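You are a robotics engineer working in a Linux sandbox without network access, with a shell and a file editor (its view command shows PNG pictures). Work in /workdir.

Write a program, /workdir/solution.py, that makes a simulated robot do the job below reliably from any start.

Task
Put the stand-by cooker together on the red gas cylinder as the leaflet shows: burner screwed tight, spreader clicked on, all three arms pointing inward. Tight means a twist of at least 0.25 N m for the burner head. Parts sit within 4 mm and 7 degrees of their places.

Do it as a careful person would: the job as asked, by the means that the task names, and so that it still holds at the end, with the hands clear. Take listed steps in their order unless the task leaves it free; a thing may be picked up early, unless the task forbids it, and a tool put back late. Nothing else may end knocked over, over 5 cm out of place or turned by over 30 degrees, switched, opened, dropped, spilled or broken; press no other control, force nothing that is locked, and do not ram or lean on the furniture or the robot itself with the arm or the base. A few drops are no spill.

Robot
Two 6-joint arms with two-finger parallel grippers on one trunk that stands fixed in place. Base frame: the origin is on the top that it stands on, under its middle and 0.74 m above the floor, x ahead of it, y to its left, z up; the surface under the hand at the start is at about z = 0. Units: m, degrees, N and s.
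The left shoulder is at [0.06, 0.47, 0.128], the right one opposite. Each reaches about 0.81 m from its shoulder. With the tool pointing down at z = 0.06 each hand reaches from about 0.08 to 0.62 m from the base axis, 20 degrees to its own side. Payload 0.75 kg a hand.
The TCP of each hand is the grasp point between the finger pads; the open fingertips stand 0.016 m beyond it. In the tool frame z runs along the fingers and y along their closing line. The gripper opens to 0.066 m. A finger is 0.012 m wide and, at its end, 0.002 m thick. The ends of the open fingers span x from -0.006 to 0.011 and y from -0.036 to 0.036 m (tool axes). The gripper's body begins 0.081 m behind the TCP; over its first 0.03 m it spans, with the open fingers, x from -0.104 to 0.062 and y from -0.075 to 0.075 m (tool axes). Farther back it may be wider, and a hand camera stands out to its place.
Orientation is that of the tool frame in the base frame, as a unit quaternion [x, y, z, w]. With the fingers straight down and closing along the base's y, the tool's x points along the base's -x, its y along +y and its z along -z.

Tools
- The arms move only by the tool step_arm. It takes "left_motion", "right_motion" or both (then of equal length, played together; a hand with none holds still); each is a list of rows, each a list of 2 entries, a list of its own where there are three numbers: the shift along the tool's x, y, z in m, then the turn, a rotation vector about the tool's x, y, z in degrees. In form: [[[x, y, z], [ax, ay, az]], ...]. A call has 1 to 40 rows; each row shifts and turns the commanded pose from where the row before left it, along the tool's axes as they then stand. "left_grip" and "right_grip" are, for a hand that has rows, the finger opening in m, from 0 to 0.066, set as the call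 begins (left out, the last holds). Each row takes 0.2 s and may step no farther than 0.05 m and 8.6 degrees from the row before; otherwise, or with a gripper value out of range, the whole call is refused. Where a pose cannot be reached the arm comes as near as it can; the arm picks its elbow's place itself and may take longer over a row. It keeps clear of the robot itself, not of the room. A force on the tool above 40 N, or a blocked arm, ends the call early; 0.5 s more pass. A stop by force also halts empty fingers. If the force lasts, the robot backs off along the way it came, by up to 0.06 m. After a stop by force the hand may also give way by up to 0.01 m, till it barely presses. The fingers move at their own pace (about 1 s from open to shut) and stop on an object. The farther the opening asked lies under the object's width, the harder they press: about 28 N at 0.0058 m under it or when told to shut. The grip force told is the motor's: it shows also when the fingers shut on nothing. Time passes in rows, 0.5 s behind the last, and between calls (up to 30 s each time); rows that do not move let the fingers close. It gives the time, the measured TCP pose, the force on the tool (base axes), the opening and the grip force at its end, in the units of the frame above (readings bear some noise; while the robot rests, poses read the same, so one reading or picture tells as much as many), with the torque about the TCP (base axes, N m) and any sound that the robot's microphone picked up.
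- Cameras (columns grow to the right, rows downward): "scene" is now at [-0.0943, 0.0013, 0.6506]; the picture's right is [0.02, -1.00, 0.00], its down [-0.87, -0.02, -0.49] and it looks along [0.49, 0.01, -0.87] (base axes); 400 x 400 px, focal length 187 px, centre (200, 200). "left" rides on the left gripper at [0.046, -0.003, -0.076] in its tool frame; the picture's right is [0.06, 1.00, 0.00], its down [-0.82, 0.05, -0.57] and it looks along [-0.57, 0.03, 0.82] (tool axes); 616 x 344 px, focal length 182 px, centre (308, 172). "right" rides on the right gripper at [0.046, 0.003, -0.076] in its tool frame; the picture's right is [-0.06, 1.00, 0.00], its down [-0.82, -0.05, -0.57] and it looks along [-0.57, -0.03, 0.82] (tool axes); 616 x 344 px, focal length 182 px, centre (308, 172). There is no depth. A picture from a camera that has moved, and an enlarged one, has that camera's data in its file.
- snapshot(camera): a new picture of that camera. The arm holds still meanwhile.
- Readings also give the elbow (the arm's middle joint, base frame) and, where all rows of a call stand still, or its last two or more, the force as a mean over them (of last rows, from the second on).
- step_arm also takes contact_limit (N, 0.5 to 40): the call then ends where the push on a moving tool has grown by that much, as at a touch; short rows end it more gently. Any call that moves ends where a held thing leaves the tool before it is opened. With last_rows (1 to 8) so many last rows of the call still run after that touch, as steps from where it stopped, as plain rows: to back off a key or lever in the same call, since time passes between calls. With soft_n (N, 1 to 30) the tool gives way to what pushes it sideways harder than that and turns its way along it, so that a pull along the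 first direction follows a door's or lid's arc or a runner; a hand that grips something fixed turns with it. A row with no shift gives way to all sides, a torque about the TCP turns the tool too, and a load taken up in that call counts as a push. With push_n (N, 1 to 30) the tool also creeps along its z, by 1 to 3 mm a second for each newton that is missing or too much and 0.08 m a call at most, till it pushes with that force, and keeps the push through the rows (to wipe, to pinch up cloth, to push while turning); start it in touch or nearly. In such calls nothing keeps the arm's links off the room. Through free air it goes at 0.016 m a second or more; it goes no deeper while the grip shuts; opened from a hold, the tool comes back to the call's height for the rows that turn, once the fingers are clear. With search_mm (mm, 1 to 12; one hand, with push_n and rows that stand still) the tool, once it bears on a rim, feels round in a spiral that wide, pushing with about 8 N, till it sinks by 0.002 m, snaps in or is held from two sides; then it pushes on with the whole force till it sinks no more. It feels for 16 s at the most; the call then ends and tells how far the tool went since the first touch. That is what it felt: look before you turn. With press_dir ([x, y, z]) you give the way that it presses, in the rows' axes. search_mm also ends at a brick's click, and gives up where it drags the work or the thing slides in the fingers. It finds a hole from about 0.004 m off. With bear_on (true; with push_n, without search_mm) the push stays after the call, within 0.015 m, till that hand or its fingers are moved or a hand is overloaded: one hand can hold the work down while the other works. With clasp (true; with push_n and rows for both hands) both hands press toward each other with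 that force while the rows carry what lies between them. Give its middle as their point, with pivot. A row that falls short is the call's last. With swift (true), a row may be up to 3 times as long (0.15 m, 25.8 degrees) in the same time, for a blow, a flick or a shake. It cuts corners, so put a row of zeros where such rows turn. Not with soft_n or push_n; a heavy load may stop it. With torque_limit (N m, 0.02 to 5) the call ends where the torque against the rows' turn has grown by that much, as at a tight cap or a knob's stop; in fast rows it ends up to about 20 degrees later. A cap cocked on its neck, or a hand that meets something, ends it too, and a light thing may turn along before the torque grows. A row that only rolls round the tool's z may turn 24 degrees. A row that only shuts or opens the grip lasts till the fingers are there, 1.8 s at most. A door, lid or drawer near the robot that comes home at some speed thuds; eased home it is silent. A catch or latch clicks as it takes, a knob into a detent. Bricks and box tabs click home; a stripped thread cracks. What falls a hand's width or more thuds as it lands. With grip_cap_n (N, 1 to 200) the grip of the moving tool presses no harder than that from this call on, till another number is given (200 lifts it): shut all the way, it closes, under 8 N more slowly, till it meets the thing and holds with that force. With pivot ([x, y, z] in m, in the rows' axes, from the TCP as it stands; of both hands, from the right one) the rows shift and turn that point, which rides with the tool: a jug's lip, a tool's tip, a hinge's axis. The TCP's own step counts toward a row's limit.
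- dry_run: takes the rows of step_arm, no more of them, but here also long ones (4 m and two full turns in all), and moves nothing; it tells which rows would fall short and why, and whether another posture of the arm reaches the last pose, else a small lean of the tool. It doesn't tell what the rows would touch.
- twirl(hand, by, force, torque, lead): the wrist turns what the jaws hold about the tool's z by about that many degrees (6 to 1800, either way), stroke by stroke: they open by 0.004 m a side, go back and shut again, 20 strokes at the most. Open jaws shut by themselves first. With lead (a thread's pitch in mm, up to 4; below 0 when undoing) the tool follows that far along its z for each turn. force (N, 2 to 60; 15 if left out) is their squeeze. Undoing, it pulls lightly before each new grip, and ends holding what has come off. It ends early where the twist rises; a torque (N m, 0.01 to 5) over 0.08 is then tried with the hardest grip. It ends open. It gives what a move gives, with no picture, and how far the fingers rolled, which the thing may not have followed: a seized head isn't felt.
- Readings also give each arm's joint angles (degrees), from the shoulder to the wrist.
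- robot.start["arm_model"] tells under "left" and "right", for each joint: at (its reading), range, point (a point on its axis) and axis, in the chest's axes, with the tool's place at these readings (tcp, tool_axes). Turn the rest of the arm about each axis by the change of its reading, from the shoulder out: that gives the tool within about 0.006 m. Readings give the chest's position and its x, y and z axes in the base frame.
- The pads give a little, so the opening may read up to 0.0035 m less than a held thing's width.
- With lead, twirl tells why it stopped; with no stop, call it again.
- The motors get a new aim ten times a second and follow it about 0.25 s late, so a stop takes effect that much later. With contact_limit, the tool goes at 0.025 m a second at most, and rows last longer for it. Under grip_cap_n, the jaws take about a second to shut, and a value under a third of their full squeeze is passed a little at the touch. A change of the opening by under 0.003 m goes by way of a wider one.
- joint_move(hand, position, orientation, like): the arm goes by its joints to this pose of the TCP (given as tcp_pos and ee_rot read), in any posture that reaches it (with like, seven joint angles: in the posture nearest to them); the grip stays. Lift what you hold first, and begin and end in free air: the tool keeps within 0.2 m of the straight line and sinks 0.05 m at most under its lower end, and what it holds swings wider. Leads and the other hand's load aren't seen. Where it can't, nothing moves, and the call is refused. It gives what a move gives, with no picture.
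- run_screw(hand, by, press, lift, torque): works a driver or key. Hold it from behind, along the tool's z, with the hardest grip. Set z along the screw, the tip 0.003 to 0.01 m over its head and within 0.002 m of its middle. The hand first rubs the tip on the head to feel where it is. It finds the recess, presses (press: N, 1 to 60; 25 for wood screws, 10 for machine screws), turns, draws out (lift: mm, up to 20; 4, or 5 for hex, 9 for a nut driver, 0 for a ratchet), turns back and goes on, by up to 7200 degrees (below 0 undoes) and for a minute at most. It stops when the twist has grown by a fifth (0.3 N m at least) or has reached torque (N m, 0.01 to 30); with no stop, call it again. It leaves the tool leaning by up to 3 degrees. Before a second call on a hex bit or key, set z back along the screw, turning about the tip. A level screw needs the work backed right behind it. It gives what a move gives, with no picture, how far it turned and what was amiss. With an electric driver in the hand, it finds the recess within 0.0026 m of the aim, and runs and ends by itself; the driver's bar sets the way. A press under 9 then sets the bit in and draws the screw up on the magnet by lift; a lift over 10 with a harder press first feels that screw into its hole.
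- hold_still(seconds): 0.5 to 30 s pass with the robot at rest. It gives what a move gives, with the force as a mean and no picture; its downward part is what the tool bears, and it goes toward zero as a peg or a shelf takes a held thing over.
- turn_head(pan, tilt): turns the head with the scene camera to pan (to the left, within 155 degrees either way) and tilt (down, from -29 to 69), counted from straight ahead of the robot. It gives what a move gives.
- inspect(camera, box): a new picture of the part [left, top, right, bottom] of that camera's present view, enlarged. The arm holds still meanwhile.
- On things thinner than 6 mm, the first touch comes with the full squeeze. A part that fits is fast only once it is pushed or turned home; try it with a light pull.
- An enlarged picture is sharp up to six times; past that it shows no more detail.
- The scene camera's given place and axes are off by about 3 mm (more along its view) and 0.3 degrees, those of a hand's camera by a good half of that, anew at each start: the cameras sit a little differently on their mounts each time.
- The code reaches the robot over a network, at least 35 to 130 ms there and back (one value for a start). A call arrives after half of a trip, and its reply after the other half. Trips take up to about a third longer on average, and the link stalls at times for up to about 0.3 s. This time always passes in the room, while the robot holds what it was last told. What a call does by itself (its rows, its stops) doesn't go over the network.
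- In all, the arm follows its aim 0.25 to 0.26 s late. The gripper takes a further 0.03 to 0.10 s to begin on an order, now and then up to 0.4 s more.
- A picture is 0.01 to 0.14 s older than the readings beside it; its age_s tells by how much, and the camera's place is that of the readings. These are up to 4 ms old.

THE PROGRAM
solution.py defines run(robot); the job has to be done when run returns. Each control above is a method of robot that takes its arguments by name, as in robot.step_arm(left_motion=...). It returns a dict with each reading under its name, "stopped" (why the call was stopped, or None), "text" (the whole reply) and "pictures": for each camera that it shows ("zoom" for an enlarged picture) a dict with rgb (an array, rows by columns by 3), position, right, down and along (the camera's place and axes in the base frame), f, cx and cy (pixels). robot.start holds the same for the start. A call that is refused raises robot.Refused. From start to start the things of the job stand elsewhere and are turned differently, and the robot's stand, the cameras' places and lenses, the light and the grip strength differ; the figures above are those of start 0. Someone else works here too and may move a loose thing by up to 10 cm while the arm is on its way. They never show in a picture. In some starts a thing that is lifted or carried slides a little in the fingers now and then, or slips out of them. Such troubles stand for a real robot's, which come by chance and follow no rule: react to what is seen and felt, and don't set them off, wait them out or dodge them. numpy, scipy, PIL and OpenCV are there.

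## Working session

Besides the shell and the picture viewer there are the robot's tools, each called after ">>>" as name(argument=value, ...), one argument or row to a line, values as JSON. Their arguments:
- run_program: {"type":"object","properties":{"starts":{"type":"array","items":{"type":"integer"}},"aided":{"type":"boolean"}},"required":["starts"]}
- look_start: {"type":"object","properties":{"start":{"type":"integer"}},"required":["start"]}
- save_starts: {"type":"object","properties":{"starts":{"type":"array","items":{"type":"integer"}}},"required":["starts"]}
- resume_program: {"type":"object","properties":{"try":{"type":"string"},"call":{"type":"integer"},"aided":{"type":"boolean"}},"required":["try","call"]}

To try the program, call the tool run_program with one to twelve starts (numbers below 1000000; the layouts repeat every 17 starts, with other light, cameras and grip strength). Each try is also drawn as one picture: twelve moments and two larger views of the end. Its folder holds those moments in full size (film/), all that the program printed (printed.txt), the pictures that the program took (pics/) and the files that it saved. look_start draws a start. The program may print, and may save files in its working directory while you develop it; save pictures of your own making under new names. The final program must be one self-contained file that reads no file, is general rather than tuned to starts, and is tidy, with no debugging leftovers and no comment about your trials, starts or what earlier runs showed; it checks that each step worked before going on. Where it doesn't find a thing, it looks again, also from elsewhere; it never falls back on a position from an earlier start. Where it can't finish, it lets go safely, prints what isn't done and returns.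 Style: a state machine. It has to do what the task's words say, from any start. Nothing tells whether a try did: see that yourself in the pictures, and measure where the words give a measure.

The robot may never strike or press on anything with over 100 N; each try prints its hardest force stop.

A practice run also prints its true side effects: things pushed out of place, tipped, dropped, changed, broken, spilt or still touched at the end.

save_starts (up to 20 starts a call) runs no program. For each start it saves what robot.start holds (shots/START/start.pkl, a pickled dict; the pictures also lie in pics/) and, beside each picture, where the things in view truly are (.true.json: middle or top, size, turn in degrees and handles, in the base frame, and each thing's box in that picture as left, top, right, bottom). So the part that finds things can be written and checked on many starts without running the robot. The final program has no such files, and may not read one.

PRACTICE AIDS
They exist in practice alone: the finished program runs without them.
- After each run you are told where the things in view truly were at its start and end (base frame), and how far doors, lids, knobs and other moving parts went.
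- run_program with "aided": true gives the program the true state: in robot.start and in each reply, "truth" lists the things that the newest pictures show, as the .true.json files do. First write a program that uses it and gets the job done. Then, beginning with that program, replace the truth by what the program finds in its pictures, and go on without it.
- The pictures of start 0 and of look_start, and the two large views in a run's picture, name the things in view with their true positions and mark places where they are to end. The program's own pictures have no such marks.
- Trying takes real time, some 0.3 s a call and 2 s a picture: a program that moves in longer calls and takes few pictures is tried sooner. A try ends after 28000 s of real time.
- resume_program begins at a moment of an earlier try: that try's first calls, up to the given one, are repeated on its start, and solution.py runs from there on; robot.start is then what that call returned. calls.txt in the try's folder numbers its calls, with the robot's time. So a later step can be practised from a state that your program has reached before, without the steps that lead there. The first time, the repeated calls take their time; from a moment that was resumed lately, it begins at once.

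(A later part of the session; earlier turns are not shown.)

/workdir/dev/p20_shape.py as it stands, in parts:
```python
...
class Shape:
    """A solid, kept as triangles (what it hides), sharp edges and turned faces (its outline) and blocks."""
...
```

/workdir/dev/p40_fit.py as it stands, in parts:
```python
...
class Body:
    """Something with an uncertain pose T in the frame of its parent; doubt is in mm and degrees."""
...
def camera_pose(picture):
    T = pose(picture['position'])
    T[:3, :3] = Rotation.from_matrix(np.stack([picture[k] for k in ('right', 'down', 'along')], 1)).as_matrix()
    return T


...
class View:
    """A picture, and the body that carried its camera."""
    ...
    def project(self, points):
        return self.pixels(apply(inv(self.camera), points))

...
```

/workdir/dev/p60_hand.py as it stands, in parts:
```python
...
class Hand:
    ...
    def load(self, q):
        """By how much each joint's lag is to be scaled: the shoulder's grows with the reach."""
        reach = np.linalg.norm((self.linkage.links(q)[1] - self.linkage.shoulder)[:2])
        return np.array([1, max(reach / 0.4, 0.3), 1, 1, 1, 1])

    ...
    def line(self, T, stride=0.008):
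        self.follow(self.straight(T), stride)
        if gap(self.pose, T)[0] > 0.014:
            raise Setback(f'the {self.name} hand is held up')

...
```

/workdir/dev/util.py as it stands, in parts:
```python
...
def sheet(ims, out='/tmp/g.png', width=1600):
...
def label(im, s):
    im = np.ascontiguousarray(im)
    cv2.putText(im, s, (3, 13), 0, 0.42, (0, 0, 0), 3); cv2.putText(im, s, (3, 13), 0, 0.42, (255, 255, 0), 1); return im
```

```bash
cd /workdir; ls runs/050_start368/pics | tr '\n' ' ' | cut -c1-6000; cat dev/pm.py; cat dev/util.py; cat dev/t_351.py; cat dev/xlog.py; cat dev/xres.py; cat dev/snap.py
```

```text
000_left.json 000_left.png 000_right.json 000_right.png 000_scene.json 000_scene.png 007_scene.json 007_scene.png 008_zoom.json 008_zoom.png 009_zoom.json 009_zoom.png 010_zoom.json 010_zoom.png 011_zoom.json 011_zoom.png 013_zoom.json 013_zoom.png 014_zoom.json 014_zoom.png 016_zoom.json 016_zoom.png 017_zoom.json 017_zoom.png 021_right.json 021_right.png 023_right.json 023_right.png 025_right.json 025_right.png 028_right.json 028_right.png 033_left.json 033_left.png 036_left.json 036_left.png 038_left.json 038_left.png 041_left.json 041_left.png 048_scene.json 048_scene.png 049_zoom.json 049_zoom.png 050_zoom.json 050_zoom.png 051_zoom.json 051_zoom.png 052_zoom.json 052_zoom.png 053_zoom.json 053_zoom.png 054_zoom.json 054_zoom.png 056_zoom.json 056_zoom.png 057_zoom.json 057_zoom.png 058_zoom.json 058_zoom.png 059_zoom.json 059_zoom.png 063_left.json 063_left.png 065_left.json 065_left.png 068_left.json 068_left.png 070_left.json 070_left.png 073_zoom.json 073_zoom.png 076_zoom.json 076_zoom.png 078_zoom.json 078_zoom.png 082_zoom.json 082_zoom.png 085_zoom.json 085_zoom.png 087_zoom.json 087_zoom.png 090_zoom.json 090_zoom.png 091_zoom.json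 091_zoom.png 095_zoom.json 095_zoom.png 096_zoom.json 096_zoom.png 100_zoom.json 100_zoom.png 101_zoom.json 101_zoom.png 104_zoom.json 104_zoom.png 105_zoom.json 105_zoom.png 107_zoom.json 107_zoom.png 108_zoom.json 108_zoom.png 110_zoom.json 110_zoom.png 111_zoom.json 111_zoom.png 114_zoom.json 114_zoom.png 115_zoom.json 115_zoom.png 118_zoom.json 118_zoom.png 119_zoom.json 119_zoom.png 125_scene.json 125_scene.png 126_zoom.json 126_zoom.png 127_zoom.json 127_zoom.png 128_zoom.json 128_zoom.png 129_zoom.json 129_zoom.png 130_zoom.json 130_zoom.png 131_zoom.json 131_zoom.png 132_zoom.json 132_zoom.png 133_zoom.json 133_zoom.png 135_zoom.json 135_zoom.png 136_zoom.json 136_zoom.png 138_zoom.json 138_zoom.png 140_zoom.json 140_zoom.png 144_zoom.json 144_zoom.png 146_zoom.json 146_zoom.png 149_zoom.json 149_zoom.png 151_zoom.json 151_zoom.png 154_zoom.json 154_zoom.png 156_zoom.json 156_zoom.png 157_zoom.json 157_zoom.png 164_zoom.json 164_zoom.png 165_zoom.json 165_zoom.png 173_zoom.json 173_zoom.png 174_zoom.json 174_zoom.png 176_zoom.json 176_zoom.png 177_zoom.json 177_zoom.png 179_zoom.json 179_zoom.png 180_zoom.json 180_zoom.png 183_zoom.json 183_zoom.png 184_zoom.json 184_zoom.png 187_zoom.json 187_zoom.png 190_zoom.json 190_zoom.png 192_zoom.json 192_zoom.png 200_zoom.json 200_zoom.png 209_zoom.json 209_zoom.png 218_zoom.json 218_zoom.png 227_zoom.json 227_zoom.png 241_zoom.json 241_zoom.png 256_zoom.json 256_zoom.png 257_zoom.json 257_zoom.png 260_zoom.json 260_zoom.png 263_zoom.json 263_zoom.png 266_zoom.json 266_zoom.png 269_zoom.json 269_zoom.png 272_zoom.json 272_zoom.png 274_zoom.json 274_zoom.png 276_zoom.json 276_zoom.png 278_zoom.json 278_zoom.png 279_zoom.json 279_zoom.png 284_zoom.json 284_zoom.png 285_zoom.json 285_zoom.png 288_zoom.json 288_zoom.png 289_zoom.json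 289_zoom.png 300_scene.json 300_scene.png 301_zoom.json 301_zoom.png 302_zoom.json 302_zoom.png 303_zoom.json 303_zoom.png 304_zoom.json 304_zoom.png 305_zoom.json 305_zoom.png 306_zoom.json 306_zoom.png 308_zoom.json 308_zoom.png 315_zoom.json 315_zoom.png 316_zoom.json 316_zoom.png 321_zoom.json 321_zoom.png 326_scene.json 326_scene.png 327_zoom.json 327_zoom.png 328_zoom.json 328_zoom.png 329_zoom.json 329_zoom.png 330_zoom.json 330_zoom.png 331_zoom.json 331_zoom.png 332_zoom.json 332_zoom.png 334_zoom.json 334_zoom.png 339_scene.json 339_scene.png 340_zoom.json 340_zoom.png 341_zoom.json 341_zoom.png 342_zoom.json 342_zoom.png 343_zoom.json 343_zoom.png 344_zoom.json 344_zoom.png 345_zoom.json 345_zoom.png 347_zoom.json 347_zoom.png 352_scene.json 352_scene.png 353_zoom.json 353_zoom.png 354_zoom.json 354_zoom.png 355_zoom.json 355_zoom.png 356_zoom.json 356_zoom.png 357_zoom.json 357_zoom.png 358_zoom.json 358_zoom.png 360_zoom.json 360_zoom.png 365_scene.json 365_scene.png 366_zoom.json 366_zoom.png 367_zoom.json 367_zoom.png 368_zoom.json 368_zoom.png 369_zoom.json 369_zoom.png 370_zoom.json 370_zoom.png 371_zoom.json 371_zoom.png 373_zoom.json 373_zoom.png 378_scene.json 378_scene.png 379_zoom.json 379_zoom.png 380_zoom.json 380_zoom.png 381_zoom.json 381_zoom.png 382_zoom.json 382_zoom.png 383_zoom.json 383_zoom.png 384_zoom.json 384_zoom.png 386_zoom.json 386_zoom.png 391_scene.json 391_scene.png 392_zoom.json 392_zoom.png 393_zoom.json 393_zoom.png 394_zoom.json 394_zoom.png 395_zoom.json 395_zoom.png 396_zoom.json 396_zoom.png 397_zoom.json 397_zoom.png 399_zoom.json 399_zoom.png 404_scene.json 404_scene.png 405_zoom.json 405_zoom.png 406_zoom.json 406_zoom.png 407_zoom.json 407_zoom.png 408_zoom.json 408_zoom.png 409_zoom.json 409_zoom.png 410_zoom.json 410_zoom.png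 412_zoom.json 412_zoom.png 417_scene.json 417_scene.png 418_zoom.json 418_zoom.png 419_zoom.json 419_zoom.png 420_zoom.json 420_zoom.png 421_zoom.json 421_zoom.png 422_zoom.json 422_zoom.png 423_zoom.json 423_zoom.png 425_zoom.json 425_zoom.png 430_scene.json 430_scene.png 431_zoom.json 431_zoom.png 432_zoom.json 432_zoom.png 433_zoom.json 433_zoom.png 434_zoom.json 434_zoom.png 435_zoom.json 435_zoom.png 436_zoom.json 436_zoom.png 438_zoom.json 438_zoom.png 443_scene.json 443_scene.png 444_zoom.json 444_zoom.png 445_zoom.json 445_zoom.png 446_zoom.json 446_zoom.png 447_zoom.json 447_zoom.png 448_zoom.json 448_zoom.png 449_zoom.json 449_zoom.png 451_zoom.json 451_zoom.png 
# pm.py width run:id ... -> /tmp/g.png   (overlay jpgs from several runs)
import sys,glob
sys.path.insert(0,'/workdir/dev')
from util import *
w=int(sys.argv[1]); ims=[]
for a in sys.argv[2:]:
    r,ids=a.split(':'); run=sorted(glob.glob(f'/workdir/runs/{r}'))[0]
    for x in ids.split(','):
        lo,_,hi=x.partition('-')
        for k in range(int(lo),int(hi or lo)+1):
            for f in glob.glob(f'{run}/v{k:03d}_*.jpg'):
                im=np.array(Image.open(f)); ims.append(label(cv2.resize(im,(w,int(w*im.shape[0]/im.shape[1])),interpolation=cv2.INTER_AREA),r[-7:]+' '+f.split('/')[-1][:-4]))
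sheet(ims,'/tmp/g.png',1620)
import json, numpy as np, cv2, glob, pickle
from PIL import Image
np.set_printoptions(precision=4, suppress=True, linewidth=170)
def load(path):
    path = path[:-4] if path.endswith('.png') else path
    d = json.load(open(path + '.json'))
    p = {k: (np.array(v, float) if isinstance(v, list) else v) for k, v in d.items()}
    p['rgb'] = np.array(Image.open(path + '.png').convert('RGB'))
    return p
def grid(path, box, k, out='/tmp/g.png', step=10):
    im = np.array(Image.open(path).convert('RGB'))
    x0, y0, x1, y1 = box
    c = cv2.resize(im[y0:y1, x0:x1], None, fx=k, fy=k, interpolation=cv2.INTER_CUBIC)
    c = np.clip((c / 255.) ** 0.75 * 255, 0, 255).astype(np.uint8)
    for x in range(x0 - x0 % step + step, x1, step):
        cv2.line(c, ((x - x0) * k, 0), ((x - x0) * k, 6), (0, 255, 255), 1)
        if x % (2 * step) == 0: cv2.putText(c, str(x), ((x - x0) * k - 10, 18), 0, 0.35, (0, 255, 255))
    for y in range(y0 - y0 % step + step, y1, step):
        cv2.line(c, (0, (y - y0) * k), (6, (y - y0) * k), (0, 255, 255), 1)
        if y % (2 * step) == 0: cv2.putText(c, str(y), (8, (y - y0) * k + 4), 0, 0.35, (0, 255, 255))
    if out: Image.fromarray(c).save(out)
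    return c
def draw(view, bodies, others=(), k=2, crop=True, pad=25, size=None):
    im = view.rgb
    pts = []
    for i, b in enumerate(bodies):
        rows = view.outline(b, list(others) + list(bodies))
        pts.append(view.marks(b.world, rows)[0])
    allp = np.vstack(pts); allp = allp[view.holds(allp, 0)]
    x0, y0, x1, y1 = 0, 0, im.shape[1], im.shape[0]
    if crop and len(allp):
        x0, y0 = np.maximum(allp.min(0) - pad, 0).astype(int); x1, y1 = np.minimum(allp.max(0) + pad, view.size).astype(int)
    if size: k = min(size[0] / (x1 - x0), size[1] / (y1 - y0))
    c = cv2.resize(im[y0:y1, x0:x1], (int((x1 - x0) * k), int((y1 - y0) * k)), interpolation=cv2.INTER_CUBIC)
    c = np.clip((c / 255.) ** 0.8 * 255, 0, 255).astype(np.uint8)
    for i, P in enumerate(pts):
        for p in P:
            q = (p - [x0, y0]) * k - 0.5
            if np.abs(q).max() < 1e4: cv2.circle(c, (int(q[0] * 16), int(q[1] * 16)), 14, [(0, 255, 0), (0, 255, 255), (255, 0, 255), (255, 255, 0)][i % 4], -1, cv2.LINE_AA, 4)
    return c
def sheet(ims, out='/tmp/g.png', width=1600):
    rows = [[]]
    for im in ims:
        if rows[-1] and sum(i.shape[1] + 4 for i in rows[-1]) + im.shape[1] > width: rows.append([])
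        rows[-1].append(im)
    H = sum(max(i.shape[0] for i in r) + 4 for r in rows); Wd = max(sum(i.shape[1] + 4 for i in r) for r in rows)
    W = np.zeros((H, Wd, 3), np.uint8); y = 0
    for r in rows:
        x = 0
        for im in r: W[y:y + im.shape[0], x:x + im.shape[1]] = im; x += im.shape[1] + 4
        y += max(i.shape[0] for i in r) + 4
    Image.fromarray(W).save(out)
def label(im, s):
    im = np.ascontiguousarray(im)
    cv2.putText(im, s, (3, 13), 0, 0.42, (0, 0, 0), 3); cv2.putText(im, s, (3, 13), 0, 0.42, (255, 255, 0), 1); return im
from snap import *
import time,glob,json
fs=[f for f in sorted(glob.glob('/workdir/runs/044_start351/pics/*_zoom.json')) if int(f.split('/')[-1][:3])>110 and json.load(open(f))['position'][2]<0.4]
V=[]
for f in fs:
    p=load(f[:-5]); V.append((f[-13:-10],View(p,Body(Shape(),np.eye(4)),camera_pose(p))))
for k in (9,11): V.append((f'v{k}',loadsnap('046',k)[1]))
h=Head()
for name,v in V:
    o=[]
    for vv in (v,v.reduced(.65)):
        t=time.time(); c=shift(.437,-.13,0)
        res=[r for off in around(.04,.04) for r in sweep(vv,h.shape,h.rests_near(c),off+around(.02,.002,.008),.002,(3,h.sway),[v.carrier],8)]
        res=[(l*h.credit(vv,b.T),b) for l,b in res]
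        l,b=best(res); ok=lambda b: b.T[0,2]>.9 and abs(b.T[1,2]-.27)<.15
        far=[l for l,b in res if np.linalg.norm(apply(b.T,h.shape.middle)[:2]-[.408,-.15])>.03]
        o.append(f"{l:.2f} {'ok ' if ok(b) else 'BAD'} wrong {max(l for l,b in res if not ok(b)):.2f} far {max(far):.2f} {time.time()-t:.0f}s")
    print(name,' | '.join(o),flush=True)


# ======== dev logging (not part of the final program)
import pickle, time, traceback, functools
np.set_printoptions(precision=1, suppress=True, linewidth=200)
LOG = None
JOB = [None]
NCALL = [0]
def log(*a):
    global LOG
    if LOG is None: LOG = open('log.txt', 'w')
    print(*a, file=LOG, flush=True)
def v6(T): return np.r_[T[:3, 3] / MM, rotvec(T) / DEG]
NV = [0]
def show(view, bodies, name=''):
    im = cv2.resize(view.rgb, None, fx=1.3, fy=1.3, interpolation=cv2.INTER_CUBIC)
    for i, b in enumerate(bodies):
        rows = view.outline(b, [*bodies, view.carrier])
        for p in view.marks(b.world, rows)[0]:
            q = p * 1.3 - 0.5
            if np.abs(q).max() < 1e4: cv2.circle(im, (int(q[0] * 16), int(q[1] * 16)), 13, [(0, 255, 0), (0, 255, 255), (255, 0, 255), (255, 255, 0)][i % 4], -1, cv2.LINE_AA, 4)
    NV[0] += 1
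    cv2.imwrite(f'v{NV[0]:03d}_{name.replace(" ", "")}.jpg', im[..., ::-1], [cv2.IMWRITE_JPEG_QUALITY, 85])
    return f'v{NV[0]:03d}'
def snap(view, name):
    sc = JOB[0].scene
    tag = show(view, [t for t in sc.things if t.located or t.parent is not None and t.parent.parent is None and not isinstance(t.parent, Thing)], name)
    pickle.dump(dict(rgb=cv2.imencode('.png', view.rgb)[1], f=view.f, c=view.centre, carrier=view.carrier.world, mount=view.mount, width=JOB[0].hand.value('width'),
                     things=[(t.world, t.located, sc.things.index(t.parent) if t.parent in sc.things else None if t.parent is None else 'hand') for t in sc.things],
                     grasp=JOB[0].move and JOB[0].move.grasp), open(f'{tag}.pkl', 'wb'))
    return tag
def patch(cls, name):
    def deco(f):
        old = getattr(cls, name)
        @functools.wraps(old)
        def new(self, *a, **k): return f(old, self, *a, **k)
        setattr(cls, name, new)
    return deco
class Counting:
    def __init__(self, robot): self._r = robot
    def __getattr__(self, n):
        f = getattr(self._r, n)
        if n in ('start', 'Refused') or not callable(f): return f
        def g(**k):
            NCALL[0] += 1
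            r = f(**k)
            if 'truth' in r:
                for t in r['truth']: TRUTH[t['name']] = t
            return r
        return g
TRUTH = {}
@patch(Hand, 'call')
def _(old, h, control, **k):
    r = old(h, control, **k)
    extra = [l for l in h.reply['text'].split('\n') if 'heard' in l or 'push' in l or 'felt' in l]
    opts = {a: b for a, b in k.items() if a in ('contact_limit', 'torque_limit', 'push_n') or 'grip' in a}
    log(f"      #{NCALL[0]} {h.name[0]} {control[:4]}{len(k.get(h.name + '_motion', []))} {opts or ''} t={h.reply['t']:.0f} p={h.pose[:3, 3] / MM} F={np.array(h.value('ft_force'))} tw={h.twist:.2f} r={h.joints[5]:.1f} w={h.value('width') / MM:.1f} {(r or '')[:200]} {extra or ''}")
    return r
@patch(Hand, 'glide')
def _(old, h, route, *a, **k):
    q0 = h.joints; r = old(h, route, *a, **k)
    f = lambda v: ' '.join(f'{x:.2f}' for x in v)
    last = route[-2] if len(route) > 1 else q0
    log(f"        J {h.name[0]} {int(bool(r))} {int(bool(JOB[0].scene.held))} q {f(h.joints)} went {f(route[-1] - last)} lag {f(h.linkage.inverse(h.aim) - h.joints)} err {f(h.joints - route[-1])} mm {(h.pose - h.pose_at(route[-1]))[:3, 3] / MM}")
    return r
@patch(Hand, 'dip')
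def _(old, h, point, depth):
    q0, p0, s = h.joints, apply(h.pose, point), h.slopes(point)[1]; old(h, point, depth); d = apply(h.pose, point) - p0
    f = lambda v: ' '.join(f'{x:.2f}' for x in v)
    log(f"        DIP {h.name[0]} asked {depth / MM:.1f} got {-d[2] / MM:.1f} aside {(d - s / s[2] * d[2])[:2] / MM} dq {f(h.joints - q0)} lag {f(h.linkage.inverse(h.aim) - h.joints)}")
@patch(Job, 'align')
def _(old, job, spot):
    log('  ALIGN', np.array(spot) / MM); old(job, spot)
for _n in 'survey calibrate search nudge choose pick lift lay carry mate lower click release check screw wind tighten press finish recover give_up'.split():
    if hasattr(Job, _n):
        @patch(Job, _n)
        def _(old, job, *a, n=_n):
            m = job.move
            log(f"== {n} #{NCALL[0]} t={max(h.reply['t'] for h in job.hands):.0f} real={time.time() - T0[0]:.0f}" + (f" {m.hand.name} {m.part.name} grasp{v6(m.grasp)} place{m.place is not None and v6(m.place)}" if n in ('pick', 'mate', 'press') else ''))
            try: return old(job, *a)
            except Exception as e:
                log('!!', n, repr(e) if isinstance(e, Setback) else traceback.format_exc()); raise
@patch(Scene, 'spot')
def _(old, sc, thing, camera, views):
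    r = old(sc, thing, camera, views); log('  spot', thing.name, r, v6(thing.world)); return r
_sweep = sweep
def sweep(view, shape, poses, shifts, step, *a, **k):
    t = time.time(); r = _sweep(view, shape, poses, shifts, step, *a, **k)
    log(f'     sweep {len(poses)}x{len(shifts)} {time.time() - t:.1f}s', [(round(float(m), 2), (b.T[:3, 3] / MM).round().tolist()) for m, b in r[:3]]); LASTVIEW[0] = view
    return r
LASTVIEW = [None]
_orient = orient
def orient(view, body, *a, **k):
    T = view.carrier.T; r = _orient(view, body, *a, **k); log('   orient', round(r, 2), v6(inv(T) @ view.carrier.T), show(view, [body, view.carrier], 'orient')); return r
@patch(Hand, 'calibrate')
def _(old, h, looks, body):
    r = old(h, looks, body); log('  calibrated', h.name, round(r, 1), h.trim, 'mount', v6(h.mount @ inv(h.read_mount))); return r
@patch(Scene, 'sight')
def _(old, sc, hand, thing, *a, **k):
    T = thing.world
    try: return old(sc, hand, thing, *a, **k)
    finally: log('  sight', thing.name, v6(thing.world), 'moved', (thing.world - T)[:3, 3] / MM, snap(LASTVIEW[0], 'sight_' + thing.name))
@patch(Scene, 'refine')
def _(old, sc, views, doubts, *a, **k):
    before = [t.T for t in doubts]; r = old(sc, views, doubts, *a, **k)
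    log('  refine', [f'{t.name[:4]} {v6(inv(B) @ t.T)}' for t, B in zip(doubts, before)], ' '.join(f'{t.name.split()[-1][:2]}{m * 100:.0f}' for t, m in r.items() if m), snap(views[-1], 'refine')); return r
LIKES = []
@patch(View, 'likeness')
def _(old, v, *a, **k):
    r = old(v, *a, **k); LIKES.append(r); return r
@patch(Scene, 'seek')
def _(old, sc, *a, **k):
    LIKES.clear(); r = old(sc, *a, **k)
    if r != LIKES[0]: log('  JUMP', a[1].name, 'stay', round(LIKES[0], 2), 'to', round(r, 2))
    return r
@patch(Scene, 'gauge')
def _(old, sc, view, part, grasp):
    T = part.T @ grasp; r = old(sc, view, part, grasp); log('  gauge', round(r, 2), v6(T), '->', v6(part.T @ grasp), snap(view, 'gauge')); return r
@patch(Scene, 'fathom')
def _(old, sc, view, part, place):
    r = old(sc, view, part, place); log('  fathom', round(r, 2), v6(inv(place) @ part.T), snap(view, 'fathom')); return r
@patch(Scene, 'hoisted')
def _(old, sc, view, height):
    r = old(sc, view, height); log('  hoisted', r); return r
@patch(Scene, 'sheathed')
def _(old, sc, view, arm):
    r = old(sc, view, arm); log('  sheathed', r); return r
@patch(Scene, 'swivel')
def _(old, sc, view):
    T = sc.cylinder.T; old(sc, view); d = v6(inv(T) @ sc.cylinder.T)
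    if abs(d[5]) > 0.01: log('  SWIVEL', d)
@patch(Scene, 'recall')
def _(old, sc, part, camera):
    r = old(sc, part, camera); log('  recall', part.name, r); return r
@patch(Job, 'look')
def _(old, job):
    r = old(job); log('  LOOK', r / MM, 'tilt', v6(inv(job.scene.cylinder.world @ job.move.place) @ job.move.part.world)[3:]); return r
T0 = [0]
def run(robot):
    robot = Counting(robot)
    if 'RESUME' in globals():
        robot.start = dict(robot.start, pictures={c: robot.snapshot(camera=c)['pictures'][c] for c in ('left', 'right')})
        if 'arm_model' not in robot.start: robot.start['arm_model'] = pickle.load(open('/workdir/shots/15/start.pkl', 'rb'))['arm_model']
    T0[0] = time.time(); JOB[0] = job = Job(robot)
    for name in globals().get('RESUME', lambda t: ())(robot.start['t']):
        part = getattr(job.scene, name); part.parent = job.scene.cylinder; part.expect(shift(z=part.seat), part.play); job.scene.mounted.append(part)
        job.scene.tight |= name == 'head'
    try: job.run()
    except Exception: log(traceback.format_exc()); print('CRASH', traceback.format_exc()[-300:])
    finally: log('END', job.undone, dict(job.setbacks), f'real={time.time() - T0[0]:.0f} calls={NCALL[0]}')
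RESUME = lambda t: ('shield', 'head')[:1 + (t > 400)]
from all import *
import glob as _gl
def loadsnap(run,k):
    d=pickle.load(open(_gl.glob(f'/workdir/runs/{run}*/v{k:03d}.pkl')[0],'rb'))
    hb=Body(make_fingers(d['width']),d['carrier']); sc=Scene()
    v=View(dict(rgb=cv2.imdecode(d['rgb'],1),f=d['f'],cx=d['c'][0],cy=d['c'][1]),hb,d['mount'])
    for t,(W,loc,par) in zip(sc.things,d['things']):
        t.place(W,hb if par=='hand' else None if par is None else sc.things[par]); t.known=loc and par is None
    return sc,v,d
def crop(v,point,half,out=400,bodies=(),others=()):
    c=v.project(np.array([point]))[0]; r=half*v.f/apply(inv(v.camera),point)[2]; k=out/(2*r)
    M=np.array([[k,0,out/2-k*(c[0]-.5)-.5],[0,k,out/2-k*(c[1]-.5)-.5]]); im=cv2.warpAffine(v.rgb,M,(out,out),flags=cv2.INTER_CUBIC)
    im=np.clip((im/255.)**.75*255,0,255).astype(np.uint8)
    for i,b in enumerate(bodies):
        for p in v.marks(b.world,v.outline(b,[*bodies,*others,v.carrier]))[0]:
            q=(p-c)*k+out/2-.5
            if np.abs(q).max()<1e4: cv2.circle(im,(int(q[0]*16),int(q[1]*16)),18,[(0,255,0),(0,255,255),(255,0,255),(255,255,0)][i%4],-1,cv2.LINE_AA,4)
    return im
def v6(T): return np.r_[T[:3,3]/MM,rotvec(T)/DEG].round(1)
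```

```bash
cd /workdir/dev; cat p60_hand.py
```

```text
# ---------------------------------------------------------------------------- the hands

class Setback(Exception):
    """A step did not go as it should; remedy names the state that deals with it."""

    remedy = 'recover'


def zoom_box(pixels, size, margin=6):
    """The part of a picture, of the picture's proportions, that takes in these pixels."""
    low, high = np.clip(pixels.min(0) - margin, 0, size), np.clip(pixels.max(0) + margin, 0, size)
    span = size * np.clip(((high - low) / size).max(), 1 / 6, 1)
    corner = np.clip((low + high - span) / 2, 0, size - span)
    return [int(round(v)) for v in (*corner, *(corner + span))]


class HeadCamera:
    """The camera on the pole."""

    def __init__(self, robot):
        self.robot, self.body, self.whole = robot, Body(Shape(), np.eye(4)), None

    def face(self, pan, tilt):
        self.robot.turn_head(pan=pan, tilt=tilt)
        self.body.place(np.eye(4))
        picture = self.robot.snapshot(camera='scene')['pictures']['scene']
        self.whole = View(picture, self.body, camera_pose(picture))

    def correct(self, thing):
        """Shifts the camera along its view, with a thing that it has found, till that stands on the table."""
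        along = self.whole.camera[:3, 2]
        change = pose(-along * thing.T[2, 3] / along[2])
        self.body.place(change @ self.body.T)
        thing.place(change @ thing.T)

    def view(self, points):
        box = zoom_box(self.whole.project(points), self.whole.size)
        picture = self.robot.inspect(camera='scene', box=box)['pictures']['zoom']
        return View(picture, self.body, camera_pose(picture))


class Hand:
    """One arm with its gripper and camera.  Poses are true ones; joint angles are as they are read."""

    TRIM_DOUBT = np.array([1.5, 1.0, 1.0, 2.5, 2.0, 3.5, 1.0, 1.0, 2.0, 8.0, 8.0, 1.5])
    PARK = np.array([5.0, -37, 102, 0, 114, 5])
    STRETCHED = 24  # the least bend of the elbow
    STUCK = 0.06  # a joint isn't asked to move by fewer degrees
    LAGS = np.array([[-0.1, -1.7, -0.75, -0.25, -0.3, -0.2],  # each joint's aim less its reading, going down
                     [0.2, -0.4, 0.3, 0.25, 0.3, 0.2]])  # and going up
    LAG_DOUBT = np.array([0.3, 1.0, 0.7, 0.5, 0.5, 0.4])

    def __init__(self, robot, name):
        self.robot, self.name, self.reply = robot, name, robot.start
        self.linkage = Linkage(robot.start['arm_model'][name], robot.start['chest position'])
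        self.trim = np.zeros(12)  # joint offsets (degrees), shifts of tool and base (mm)
        self.lags = self.LAGS.copy()
        self.aim, self.adrift, self.parked, self.snapped = self.reading, True, False, False
        self.picture = robot.start['pictures'][name]
        self.mount = self.read_mount = inv(self.reading) @ camera_pose(self.picture)
        self.body = Body(None, self.pose)

    def value(self, key):
        return self.reply[f'{self.name}_{key}']

    @property
    def reading(self):
        return pose(self.value('tcp_pos'), Rotation.from_quat(self.value('ee_rot')).as_rotvec())

    @property
    def joints(self):
        return self.linkage.inverse(self.reading)

    @property
    def pose(self):
        return self.pose_at(self.joints)

    @property
    def twist(self):
        """The torque with which the wrist turns what it holds."""
        return -np.dot(self.value('moment'), self.pose[:3, 2])

    def pose_at(self, q, trim=None):
        trim = self.trim if trim is None else trim
        return pose(trim[9:] * MM) @ self.linkage.forward(q + trim[:6]) @ pose(trim[6:9] * MM)

    def joints_for(self, T):
        return self.linkage.inverse(pose(-self.trim[9:] * MM) @ T @ pose(-self.trim[6:9] * MM)) - self.trim[:6]

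    def joints_near(self, T):
        """Joint angles for a tool pose; if that lies too far out, the tool leans about its TCP till it is in reach."""
        axis = unit(np.cross(T[:3, 2], T[:3, 3] - self.linkage.shoulder))
        q = self.joints_for(np.array([about(T[:3, 3], pose(rotvec=axis * a * DEG)) @ T for a in np.arange(0, 25, 0.5)]))
        return q[np.argmax(np.minimum(q[:, 2], self.STRETCHED))]

    def balls_at(self, q, balls):
        """Where the forearm and some balls that ride on the tool are, for rows of joint angles."""
        elbow, wrist, T = self.linkage.links(q + self.trim[:6])
        riders = (balls[:, :3] + self.trim[6:9] * MM) @ np.swapaxes(T[..., :3, :3], -1, -2) + T[..., None, :3, 3]
        forearm = wrist[..., None, :] + np.linspace(0.12, 1, 7)[:, None] * (elbow - wrist)[..., None, :]
        centres = np.concatenate([riders, forearm], -2) + self.trim[9:] * MM
        radii = np.broadcast_to(np.r_[balls[:, 3], np.full(7, 0.036)][:, None], centres.shape[:-1] + (1,))
        return np.concatenate([centres, radii], -1)

    # ---- seeing

    def view(self, points=None):
        """A new picture, enlarged round the points if some are given."""
        if points is None:
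            picture = self.robot.snapshot(camera=self.name)['pictures'][self.name]
        else:
            whole = View(self.picture, self.body, self.mount)
            box = zoom_box(whole.project(points), whole.size)
            picture = self.robot.inspect(camera=self.name, box=box)['pictures']['zoom']
        self.body.shape = make_fingers(self.value('width'))
        return View(picture, self.body, self.mount)

    def calibrate(self, looks, body):
        """Learns how the hand truly stands from (view, joint angles) pairs that show a body and the open fingers.

        Gives the worst miss (mm) that remains."""
        fingers = Body(self.body.shape, np.eye(4), (2, 0.1))
        for view, _ in looks:
            view.carrier, view.mount = Body(None, np.eye(4)), self.read_mount
        fit([(view, fingers) for view, _ in looks], spreads=(3, 2, 1.5, 1, 0.5, 0.3))
        self.mount = inv(fingers.T) @ self.read_mount
        fixes, centre, self.trim = [], apply(body.T, body.shape.middle), 0 * self.trim

        def misses(trim, pairs):
            errors = [self.pose_at(q, trim) @ inv(T) for q, T in pairs]
            return np.ravel([np.r_[(apply(E, centre) - centre) / MM, rotvec(E) / DEG / 0.3] for E in errors])

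        def solve(pairs):
            trim = least_squares(lambda t: np.r_[t / self.TRIM_DOUBT, misses(t, pairs)], self.trim).x
            return np.abs(misses(trim, pairs)).max(), trim

        for view, q in looks:
            view.carrier, view.mount = Body(fingers.shape, self.pose_at(q), (10, 4)), self.mount
            if orient(view, body, [view.carrier]) > 0.45:
                fixes.append((q, view.carrier.T))
                self.trim = solve(fixes)[1]
        miss, trim = solve(fixes) if len(fixes) > 2 else (np.inf, 0 * self.trim)
        if miss > 3 and len(fixes) > 3:
            miss, trim = min(map(solve, itertools.combinations(fixes, 3)), key=lambda result: result[0])
        self.trim = trim
        self.body.T = self.pose
        return miss

    # ---- moving

    def call(self, control, **arguments):
        self.reply = getattr(self.robot, control)(**arguments)
        self.body.T = self.pose
        self.snapped |= bool(re.search('heard.*(snap|click)', self.reply['text']))
        return self.reply['stopped']

    def play(self, aims, grip=None, **options):
        """Commands these poses, a row each; tells why the arm stopped early, if it did."""
        rows = []
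        for T in aims:
            count = int(max(np.array(gap(self.aim, T)) / (0.048, 8.4))) + 1
            for k in range(count):
                D = inv(self.aim) @ between(self.aim, T, 1 / (count - k))
                step, swing = D[:3, 3].round(4), (rotvec(D) / DEG).round(2)  # the robot takes no finer steps
                rows.append([step.tolist(), swing.tolist()])
                self.aim = self.aim @ pose(step, swing * DEG)
        if grip is not None:
            options[f'{self.name}_grip'] = grip
        for first in range(0, len(rows), 40):
            stopped = self.call('step_arm', **{f'{self.name}_motion': rows[first:first + 40]}, **options)
            if stopped or 'push_n' in options:
                self.aim, self.adrift = self.led(self.joints) if stopped else self.reading, True
                return stopped
        return None

    def rest(self, rows=3, **options):
        return self.play([self.aim] * rows, **options)

    def grip(self, width):
        self.rest(1, grip=width)
        return self.value('width')

    def resync(self):
        """Sets the commanded pose outright, as it isn't known exactly after a touch."""
        self.call('joint_move', hand=self.name, like=list(self.value('joint angles')),
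                  position=self.aim[:3, 3].tolist(),
                  orientation=Rotation.from_matrix(self.aim[:3, :3]).as_quat().tolist())
        self.adrift = False

    def load(self, q):
        """By how much each joint's lag is to be scaled: the shoulder's grows with the reach."""
        reach = np.linalg.norm((self.linkage.links(q)[1] - self.linkage.shoulder)[:2])
        return np.array([1, max(reach / 0.4, 0.3), 1, 1, 1, 1])

    def led(self, q, way=0):
        """The aim that takes the joints to some angles, each coming down (-1), up (1) or from either side."""
        return self.linkage.forward(q + self.load(q) * (self.lags.mean(0) + way * (self.lags[1] - self.lags[0]) / 2))

    def glide(self, route, stride, pause=1, learn=False, **options):
        """Moves evenly along joint waypoints, leading each joint by the lag that its friction causes."""
        before = self.joints
        route = np.array([before, *route])
        fine = np.vstack([before, *(np.linspace(a, b, 21)[1:] for a, b in zip(route, route[1:]))])
        tools = self.linkage.forward(fine)
        turned = Rotation.from_matrix(np.swapaxes(tools[:-1, :3, :3], 1, 2) @ tools[1:, :3, :3]).magnitude() / DEG
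        shifted = np.linalg.norm(np.diff(tools[:, :3, 3], axis=0), axis=1)
        effort = np.r_[0, np.cumsum(np.maximum(shifted / stride, turned / 7.0) + 1e-9)]
        count = int(np.ceil(effort[-1])) + 1
        paces = np.cumsum(np.r_[0.5, np.ones(count - 2), 0.5]) * effort[-1] / (count - 1)
        aims, stuck, way = [], before, np.zeros(6)
        for q in np.array([np.interp(paces, effort, column) for column in fine.T]).T:
            moves = np.abs(q - stuck) > self.STUCK
            way, stuck = np.where(moves, np.sign(q - stuck), way), np.where(moves, q, stuck)
            aims.append(self.led(q, way))
        self.parked = False
        stopped = self.play(aims + aims[-1:] * pause, **options)
        if learn and not stopped:
            after, goal = self.joints, route[-1]
            for j in np.nonzero(way)[0]:
                side, moved = int(way[j] > 0), abs(after[j] - before[j]) > 0.05
                change = goal[j] - after[j] if moved else way[j] * np.clip(abs(goal[j] - after[j]), 0.12, 0.4)
                self.lags[side, j] += 0.5 * change
            self.lags = np.clip(self.lags, self.LAGS - self.LAG_DOUBT, self.LAGS + self.LAG_DOUBT)
        return stopped

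    def follow(self, route, stride=0.035, pause=3, **options):
        stopped = self.glide(route, stride, pause, learn=True, **options)
        if stopped:
            raise Setback(f'the {self.name} hand was stopped: {stopped}')

    def trace(self, poses):
        """Joint waypoints through some poses, as far as the joints' limits allow."""
        q = np.unwrap([self.joints, *map(self.joints_near, poses)], period=360, axis=0)[1:]
        return np.clip(q, *(self.linkage.limits + [3, -3]).T)

    def straight(self, T):
        return self.trace([between(self.pose, T, share) for share in (0.25, 0.5, 0.75, 1)])

    def line(self, T, stride=0.008):
        self.follow(self.straight(T), stride)
        if gap(self.pose, T)[0] > 0.014:
            raise Setback(f'the {self.name} hand is held up')

    def slopes(self, point):
        """How far a degree of each joint moves a point of the tool."""
        q = self.joints
        return (self.pose_at(q + 0.1 * np.eye(6)) - self.pose_at(q))[:, :3] @ np.r_[point, 1] / 0.1

    def centre(self, point, target, within, tries=6):
        """Brings a point of the tool over a target, mostly by the joints that stick the least."""
        for _ in range(tries):
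            miss = target - apply(self.pose, point)
            level = abs(miss[2]) < 1.5 * MM
            if level and np.linalg.norm(miss[:2]) < within:
                return
            ease, axes = ([1, 0, 0.1, 0.8, 1.5, 0], 2) if level else ([1, 0.5, 0.1, 0.8, 1.5, 0], 3)
            change = ease * (np.linalg.pinv(self.slopes(point).T[:axes] * ease, 0.02) @ miss[:axes])
            self.follow([self.joints + change], 0.004, pause=2)

    def dip(self, point, depth):
        """Lowers a point of the tool by the shoulder alone, so that no other joint breaks loose."""
        first = self.linkage.inverse(self.aim)
        last = first.copy()
        last[1] = self.joints[1] - depth / self.slopes(point)[1, 2] + self.lags[1, 1] * self.load(first)[1]
        stopped = self.play(self.linkage.forward(np.vstack([np.linspace(first, last, 6)[1:], last, last])))
        if stopped:
            raise Setback(f'the {self.name} hand was stopped: {stopped}')
```

```bash
cd /workdir/dev; cat mont.py | head -20; P=../runs/050_start368/pics; python3 mont.py /tmp/g.png 3 0.85 $P/021_right.png $P/023_right.png $P/025_right.png $P/028_right.png $P/033_left.png $P/036_left.png $P/038_left.png $P/041_left.png $P/308_zoom.png $P/321_zoom.png $P/334_zoom.png $P/347_zoom.png
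```

```text
import sys,glob
from PIL import Image, ImageDraw
def mont(files,out,cols=3,scale=1.0):
    ims=[Image.open(f).convert('RGB') for f in files]
    w=int(max(i.width for i in ims)*scale);h=int(max(i.height for i in ims)*scale)
    rows=(len(ims)+cols-1)//cols
    W=Image.new('RGB',(w*cols,h*rows))
    for k,(im,f) in enumerate(zip(ims,files)):
        im=im.resize((int(im.width*scale),int(im.height*scale)),Image.LANCZOS)
        ImageDraw.Draw(im).text((3,3),f.split('/')[-1][:-4],fill=(255,255,0))
        W.paste(im,((k%cols)*w,(k//cols)*h))
    W.save(out)
if __name__=='__main__':
    mont(sys.argv[4:],sys.argv[1],int(sys.argv[2]),float(sys.argv[3]))
```

View /tmp/g.png

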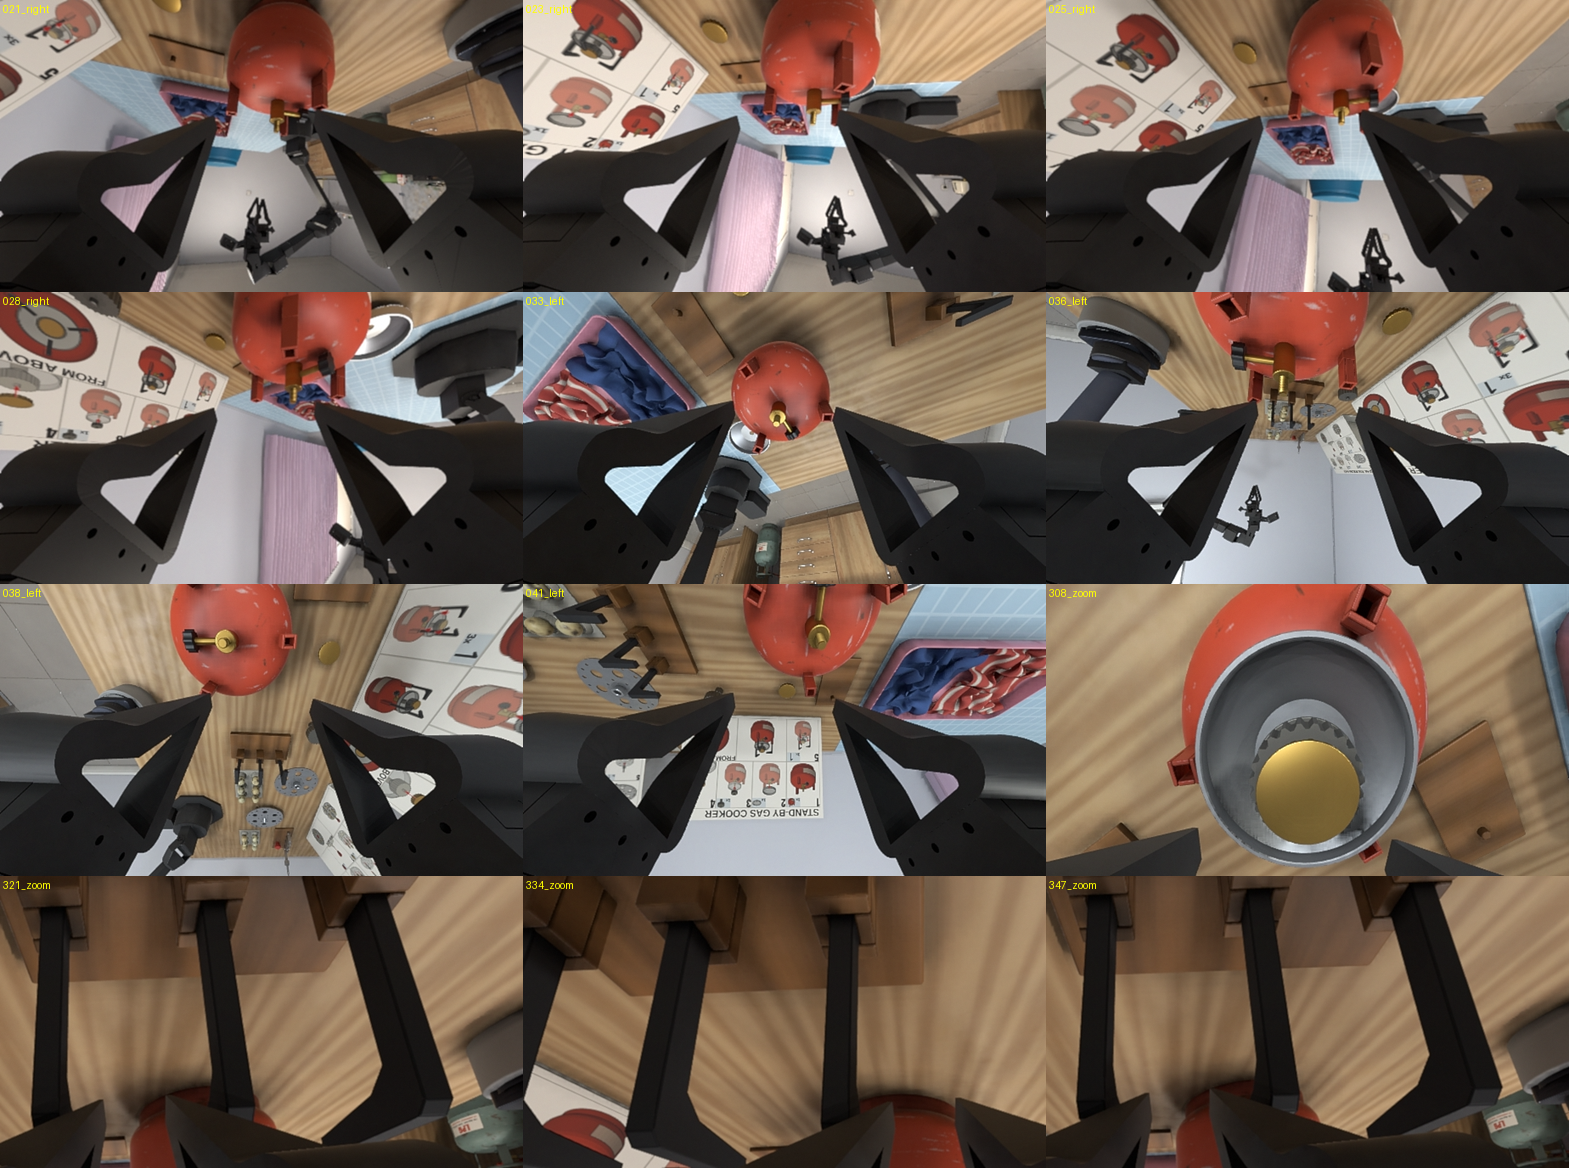

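```bash
cd /workdir/dev; cat all.py | head; cat > t_368.py <<'E'
from snap import *
P='/workdir/runs/050_start368/pics/'
ims=[]
for f in '007_scene 021_right 023_right 025_right 028_right 033_left 048_scene'.split():
    p=load(P+f); v=View(p,Body(Shape(),np.eye(4)),camera_pose(p)); im=p['rgb'].copy()
    for xy,col in (((.299,.106),(0,255,0)),((.261,.150),(0,255,255))):
        a,b=v.project(np.array([[*xy,0.0],[*xy,.178]])).astype(int)
        cv2.line(im,tuple(map(int,a)),tuple(map(int,b)),col,1); cv2.circle(im,tuple(map(int,b)),3,col,-1)
    ims.append(label(im,f))
sheet(ims,'/tmp/g.png',1650)
E
python3 t_368.py
```

```text
import sys; sys.path.insert(0,'/workdir/dev')
from util import *
from util import grid as gridpic
import glob as _g
for _f in sorted(_g.glob('/workdir/dev/p[0-9]*_*.py')): exec(compile(open(_f).read(),_f,'exec'))
def readpose(r, h):
    T = np.eye(4); T[:3, :3] = Rotation.from_quat(r[h + '_ee_rot']).as_matrix(); T[:3, 3] = r[h + '_tcp_pos']; return T
def start(n): return pickle.load(open(f'/workdir/shots/{n}/start.pkl','rb'))
def tune(make,D,keys,S,sweeps=4,delta=0.5,others=lambda v:(),spreads=(1,.5)):
    for it in range(sweeps):
```

View /tmp/g.png

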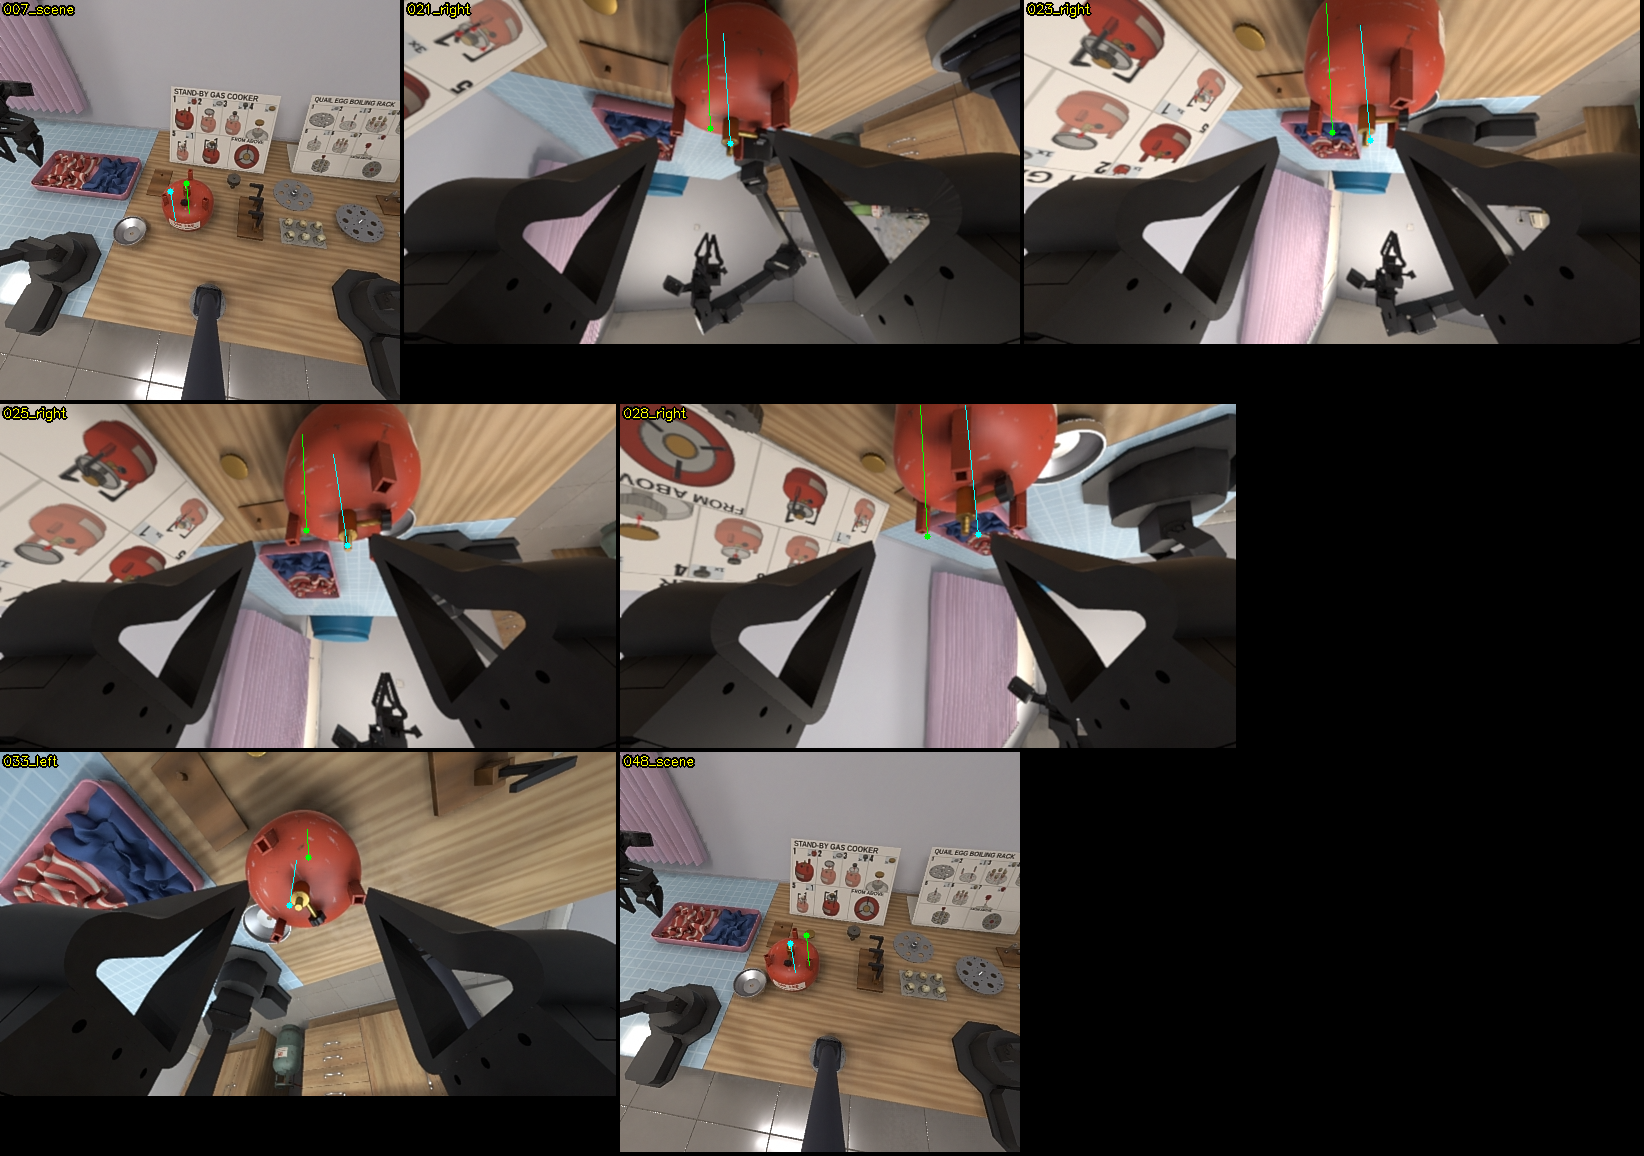

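>>> save_starts(
  starts=[368],
)

```text
shots/368: start.pkl, pics/000_scene.true.json, pics/000_right.true.json, pics/000_left.true.json
```

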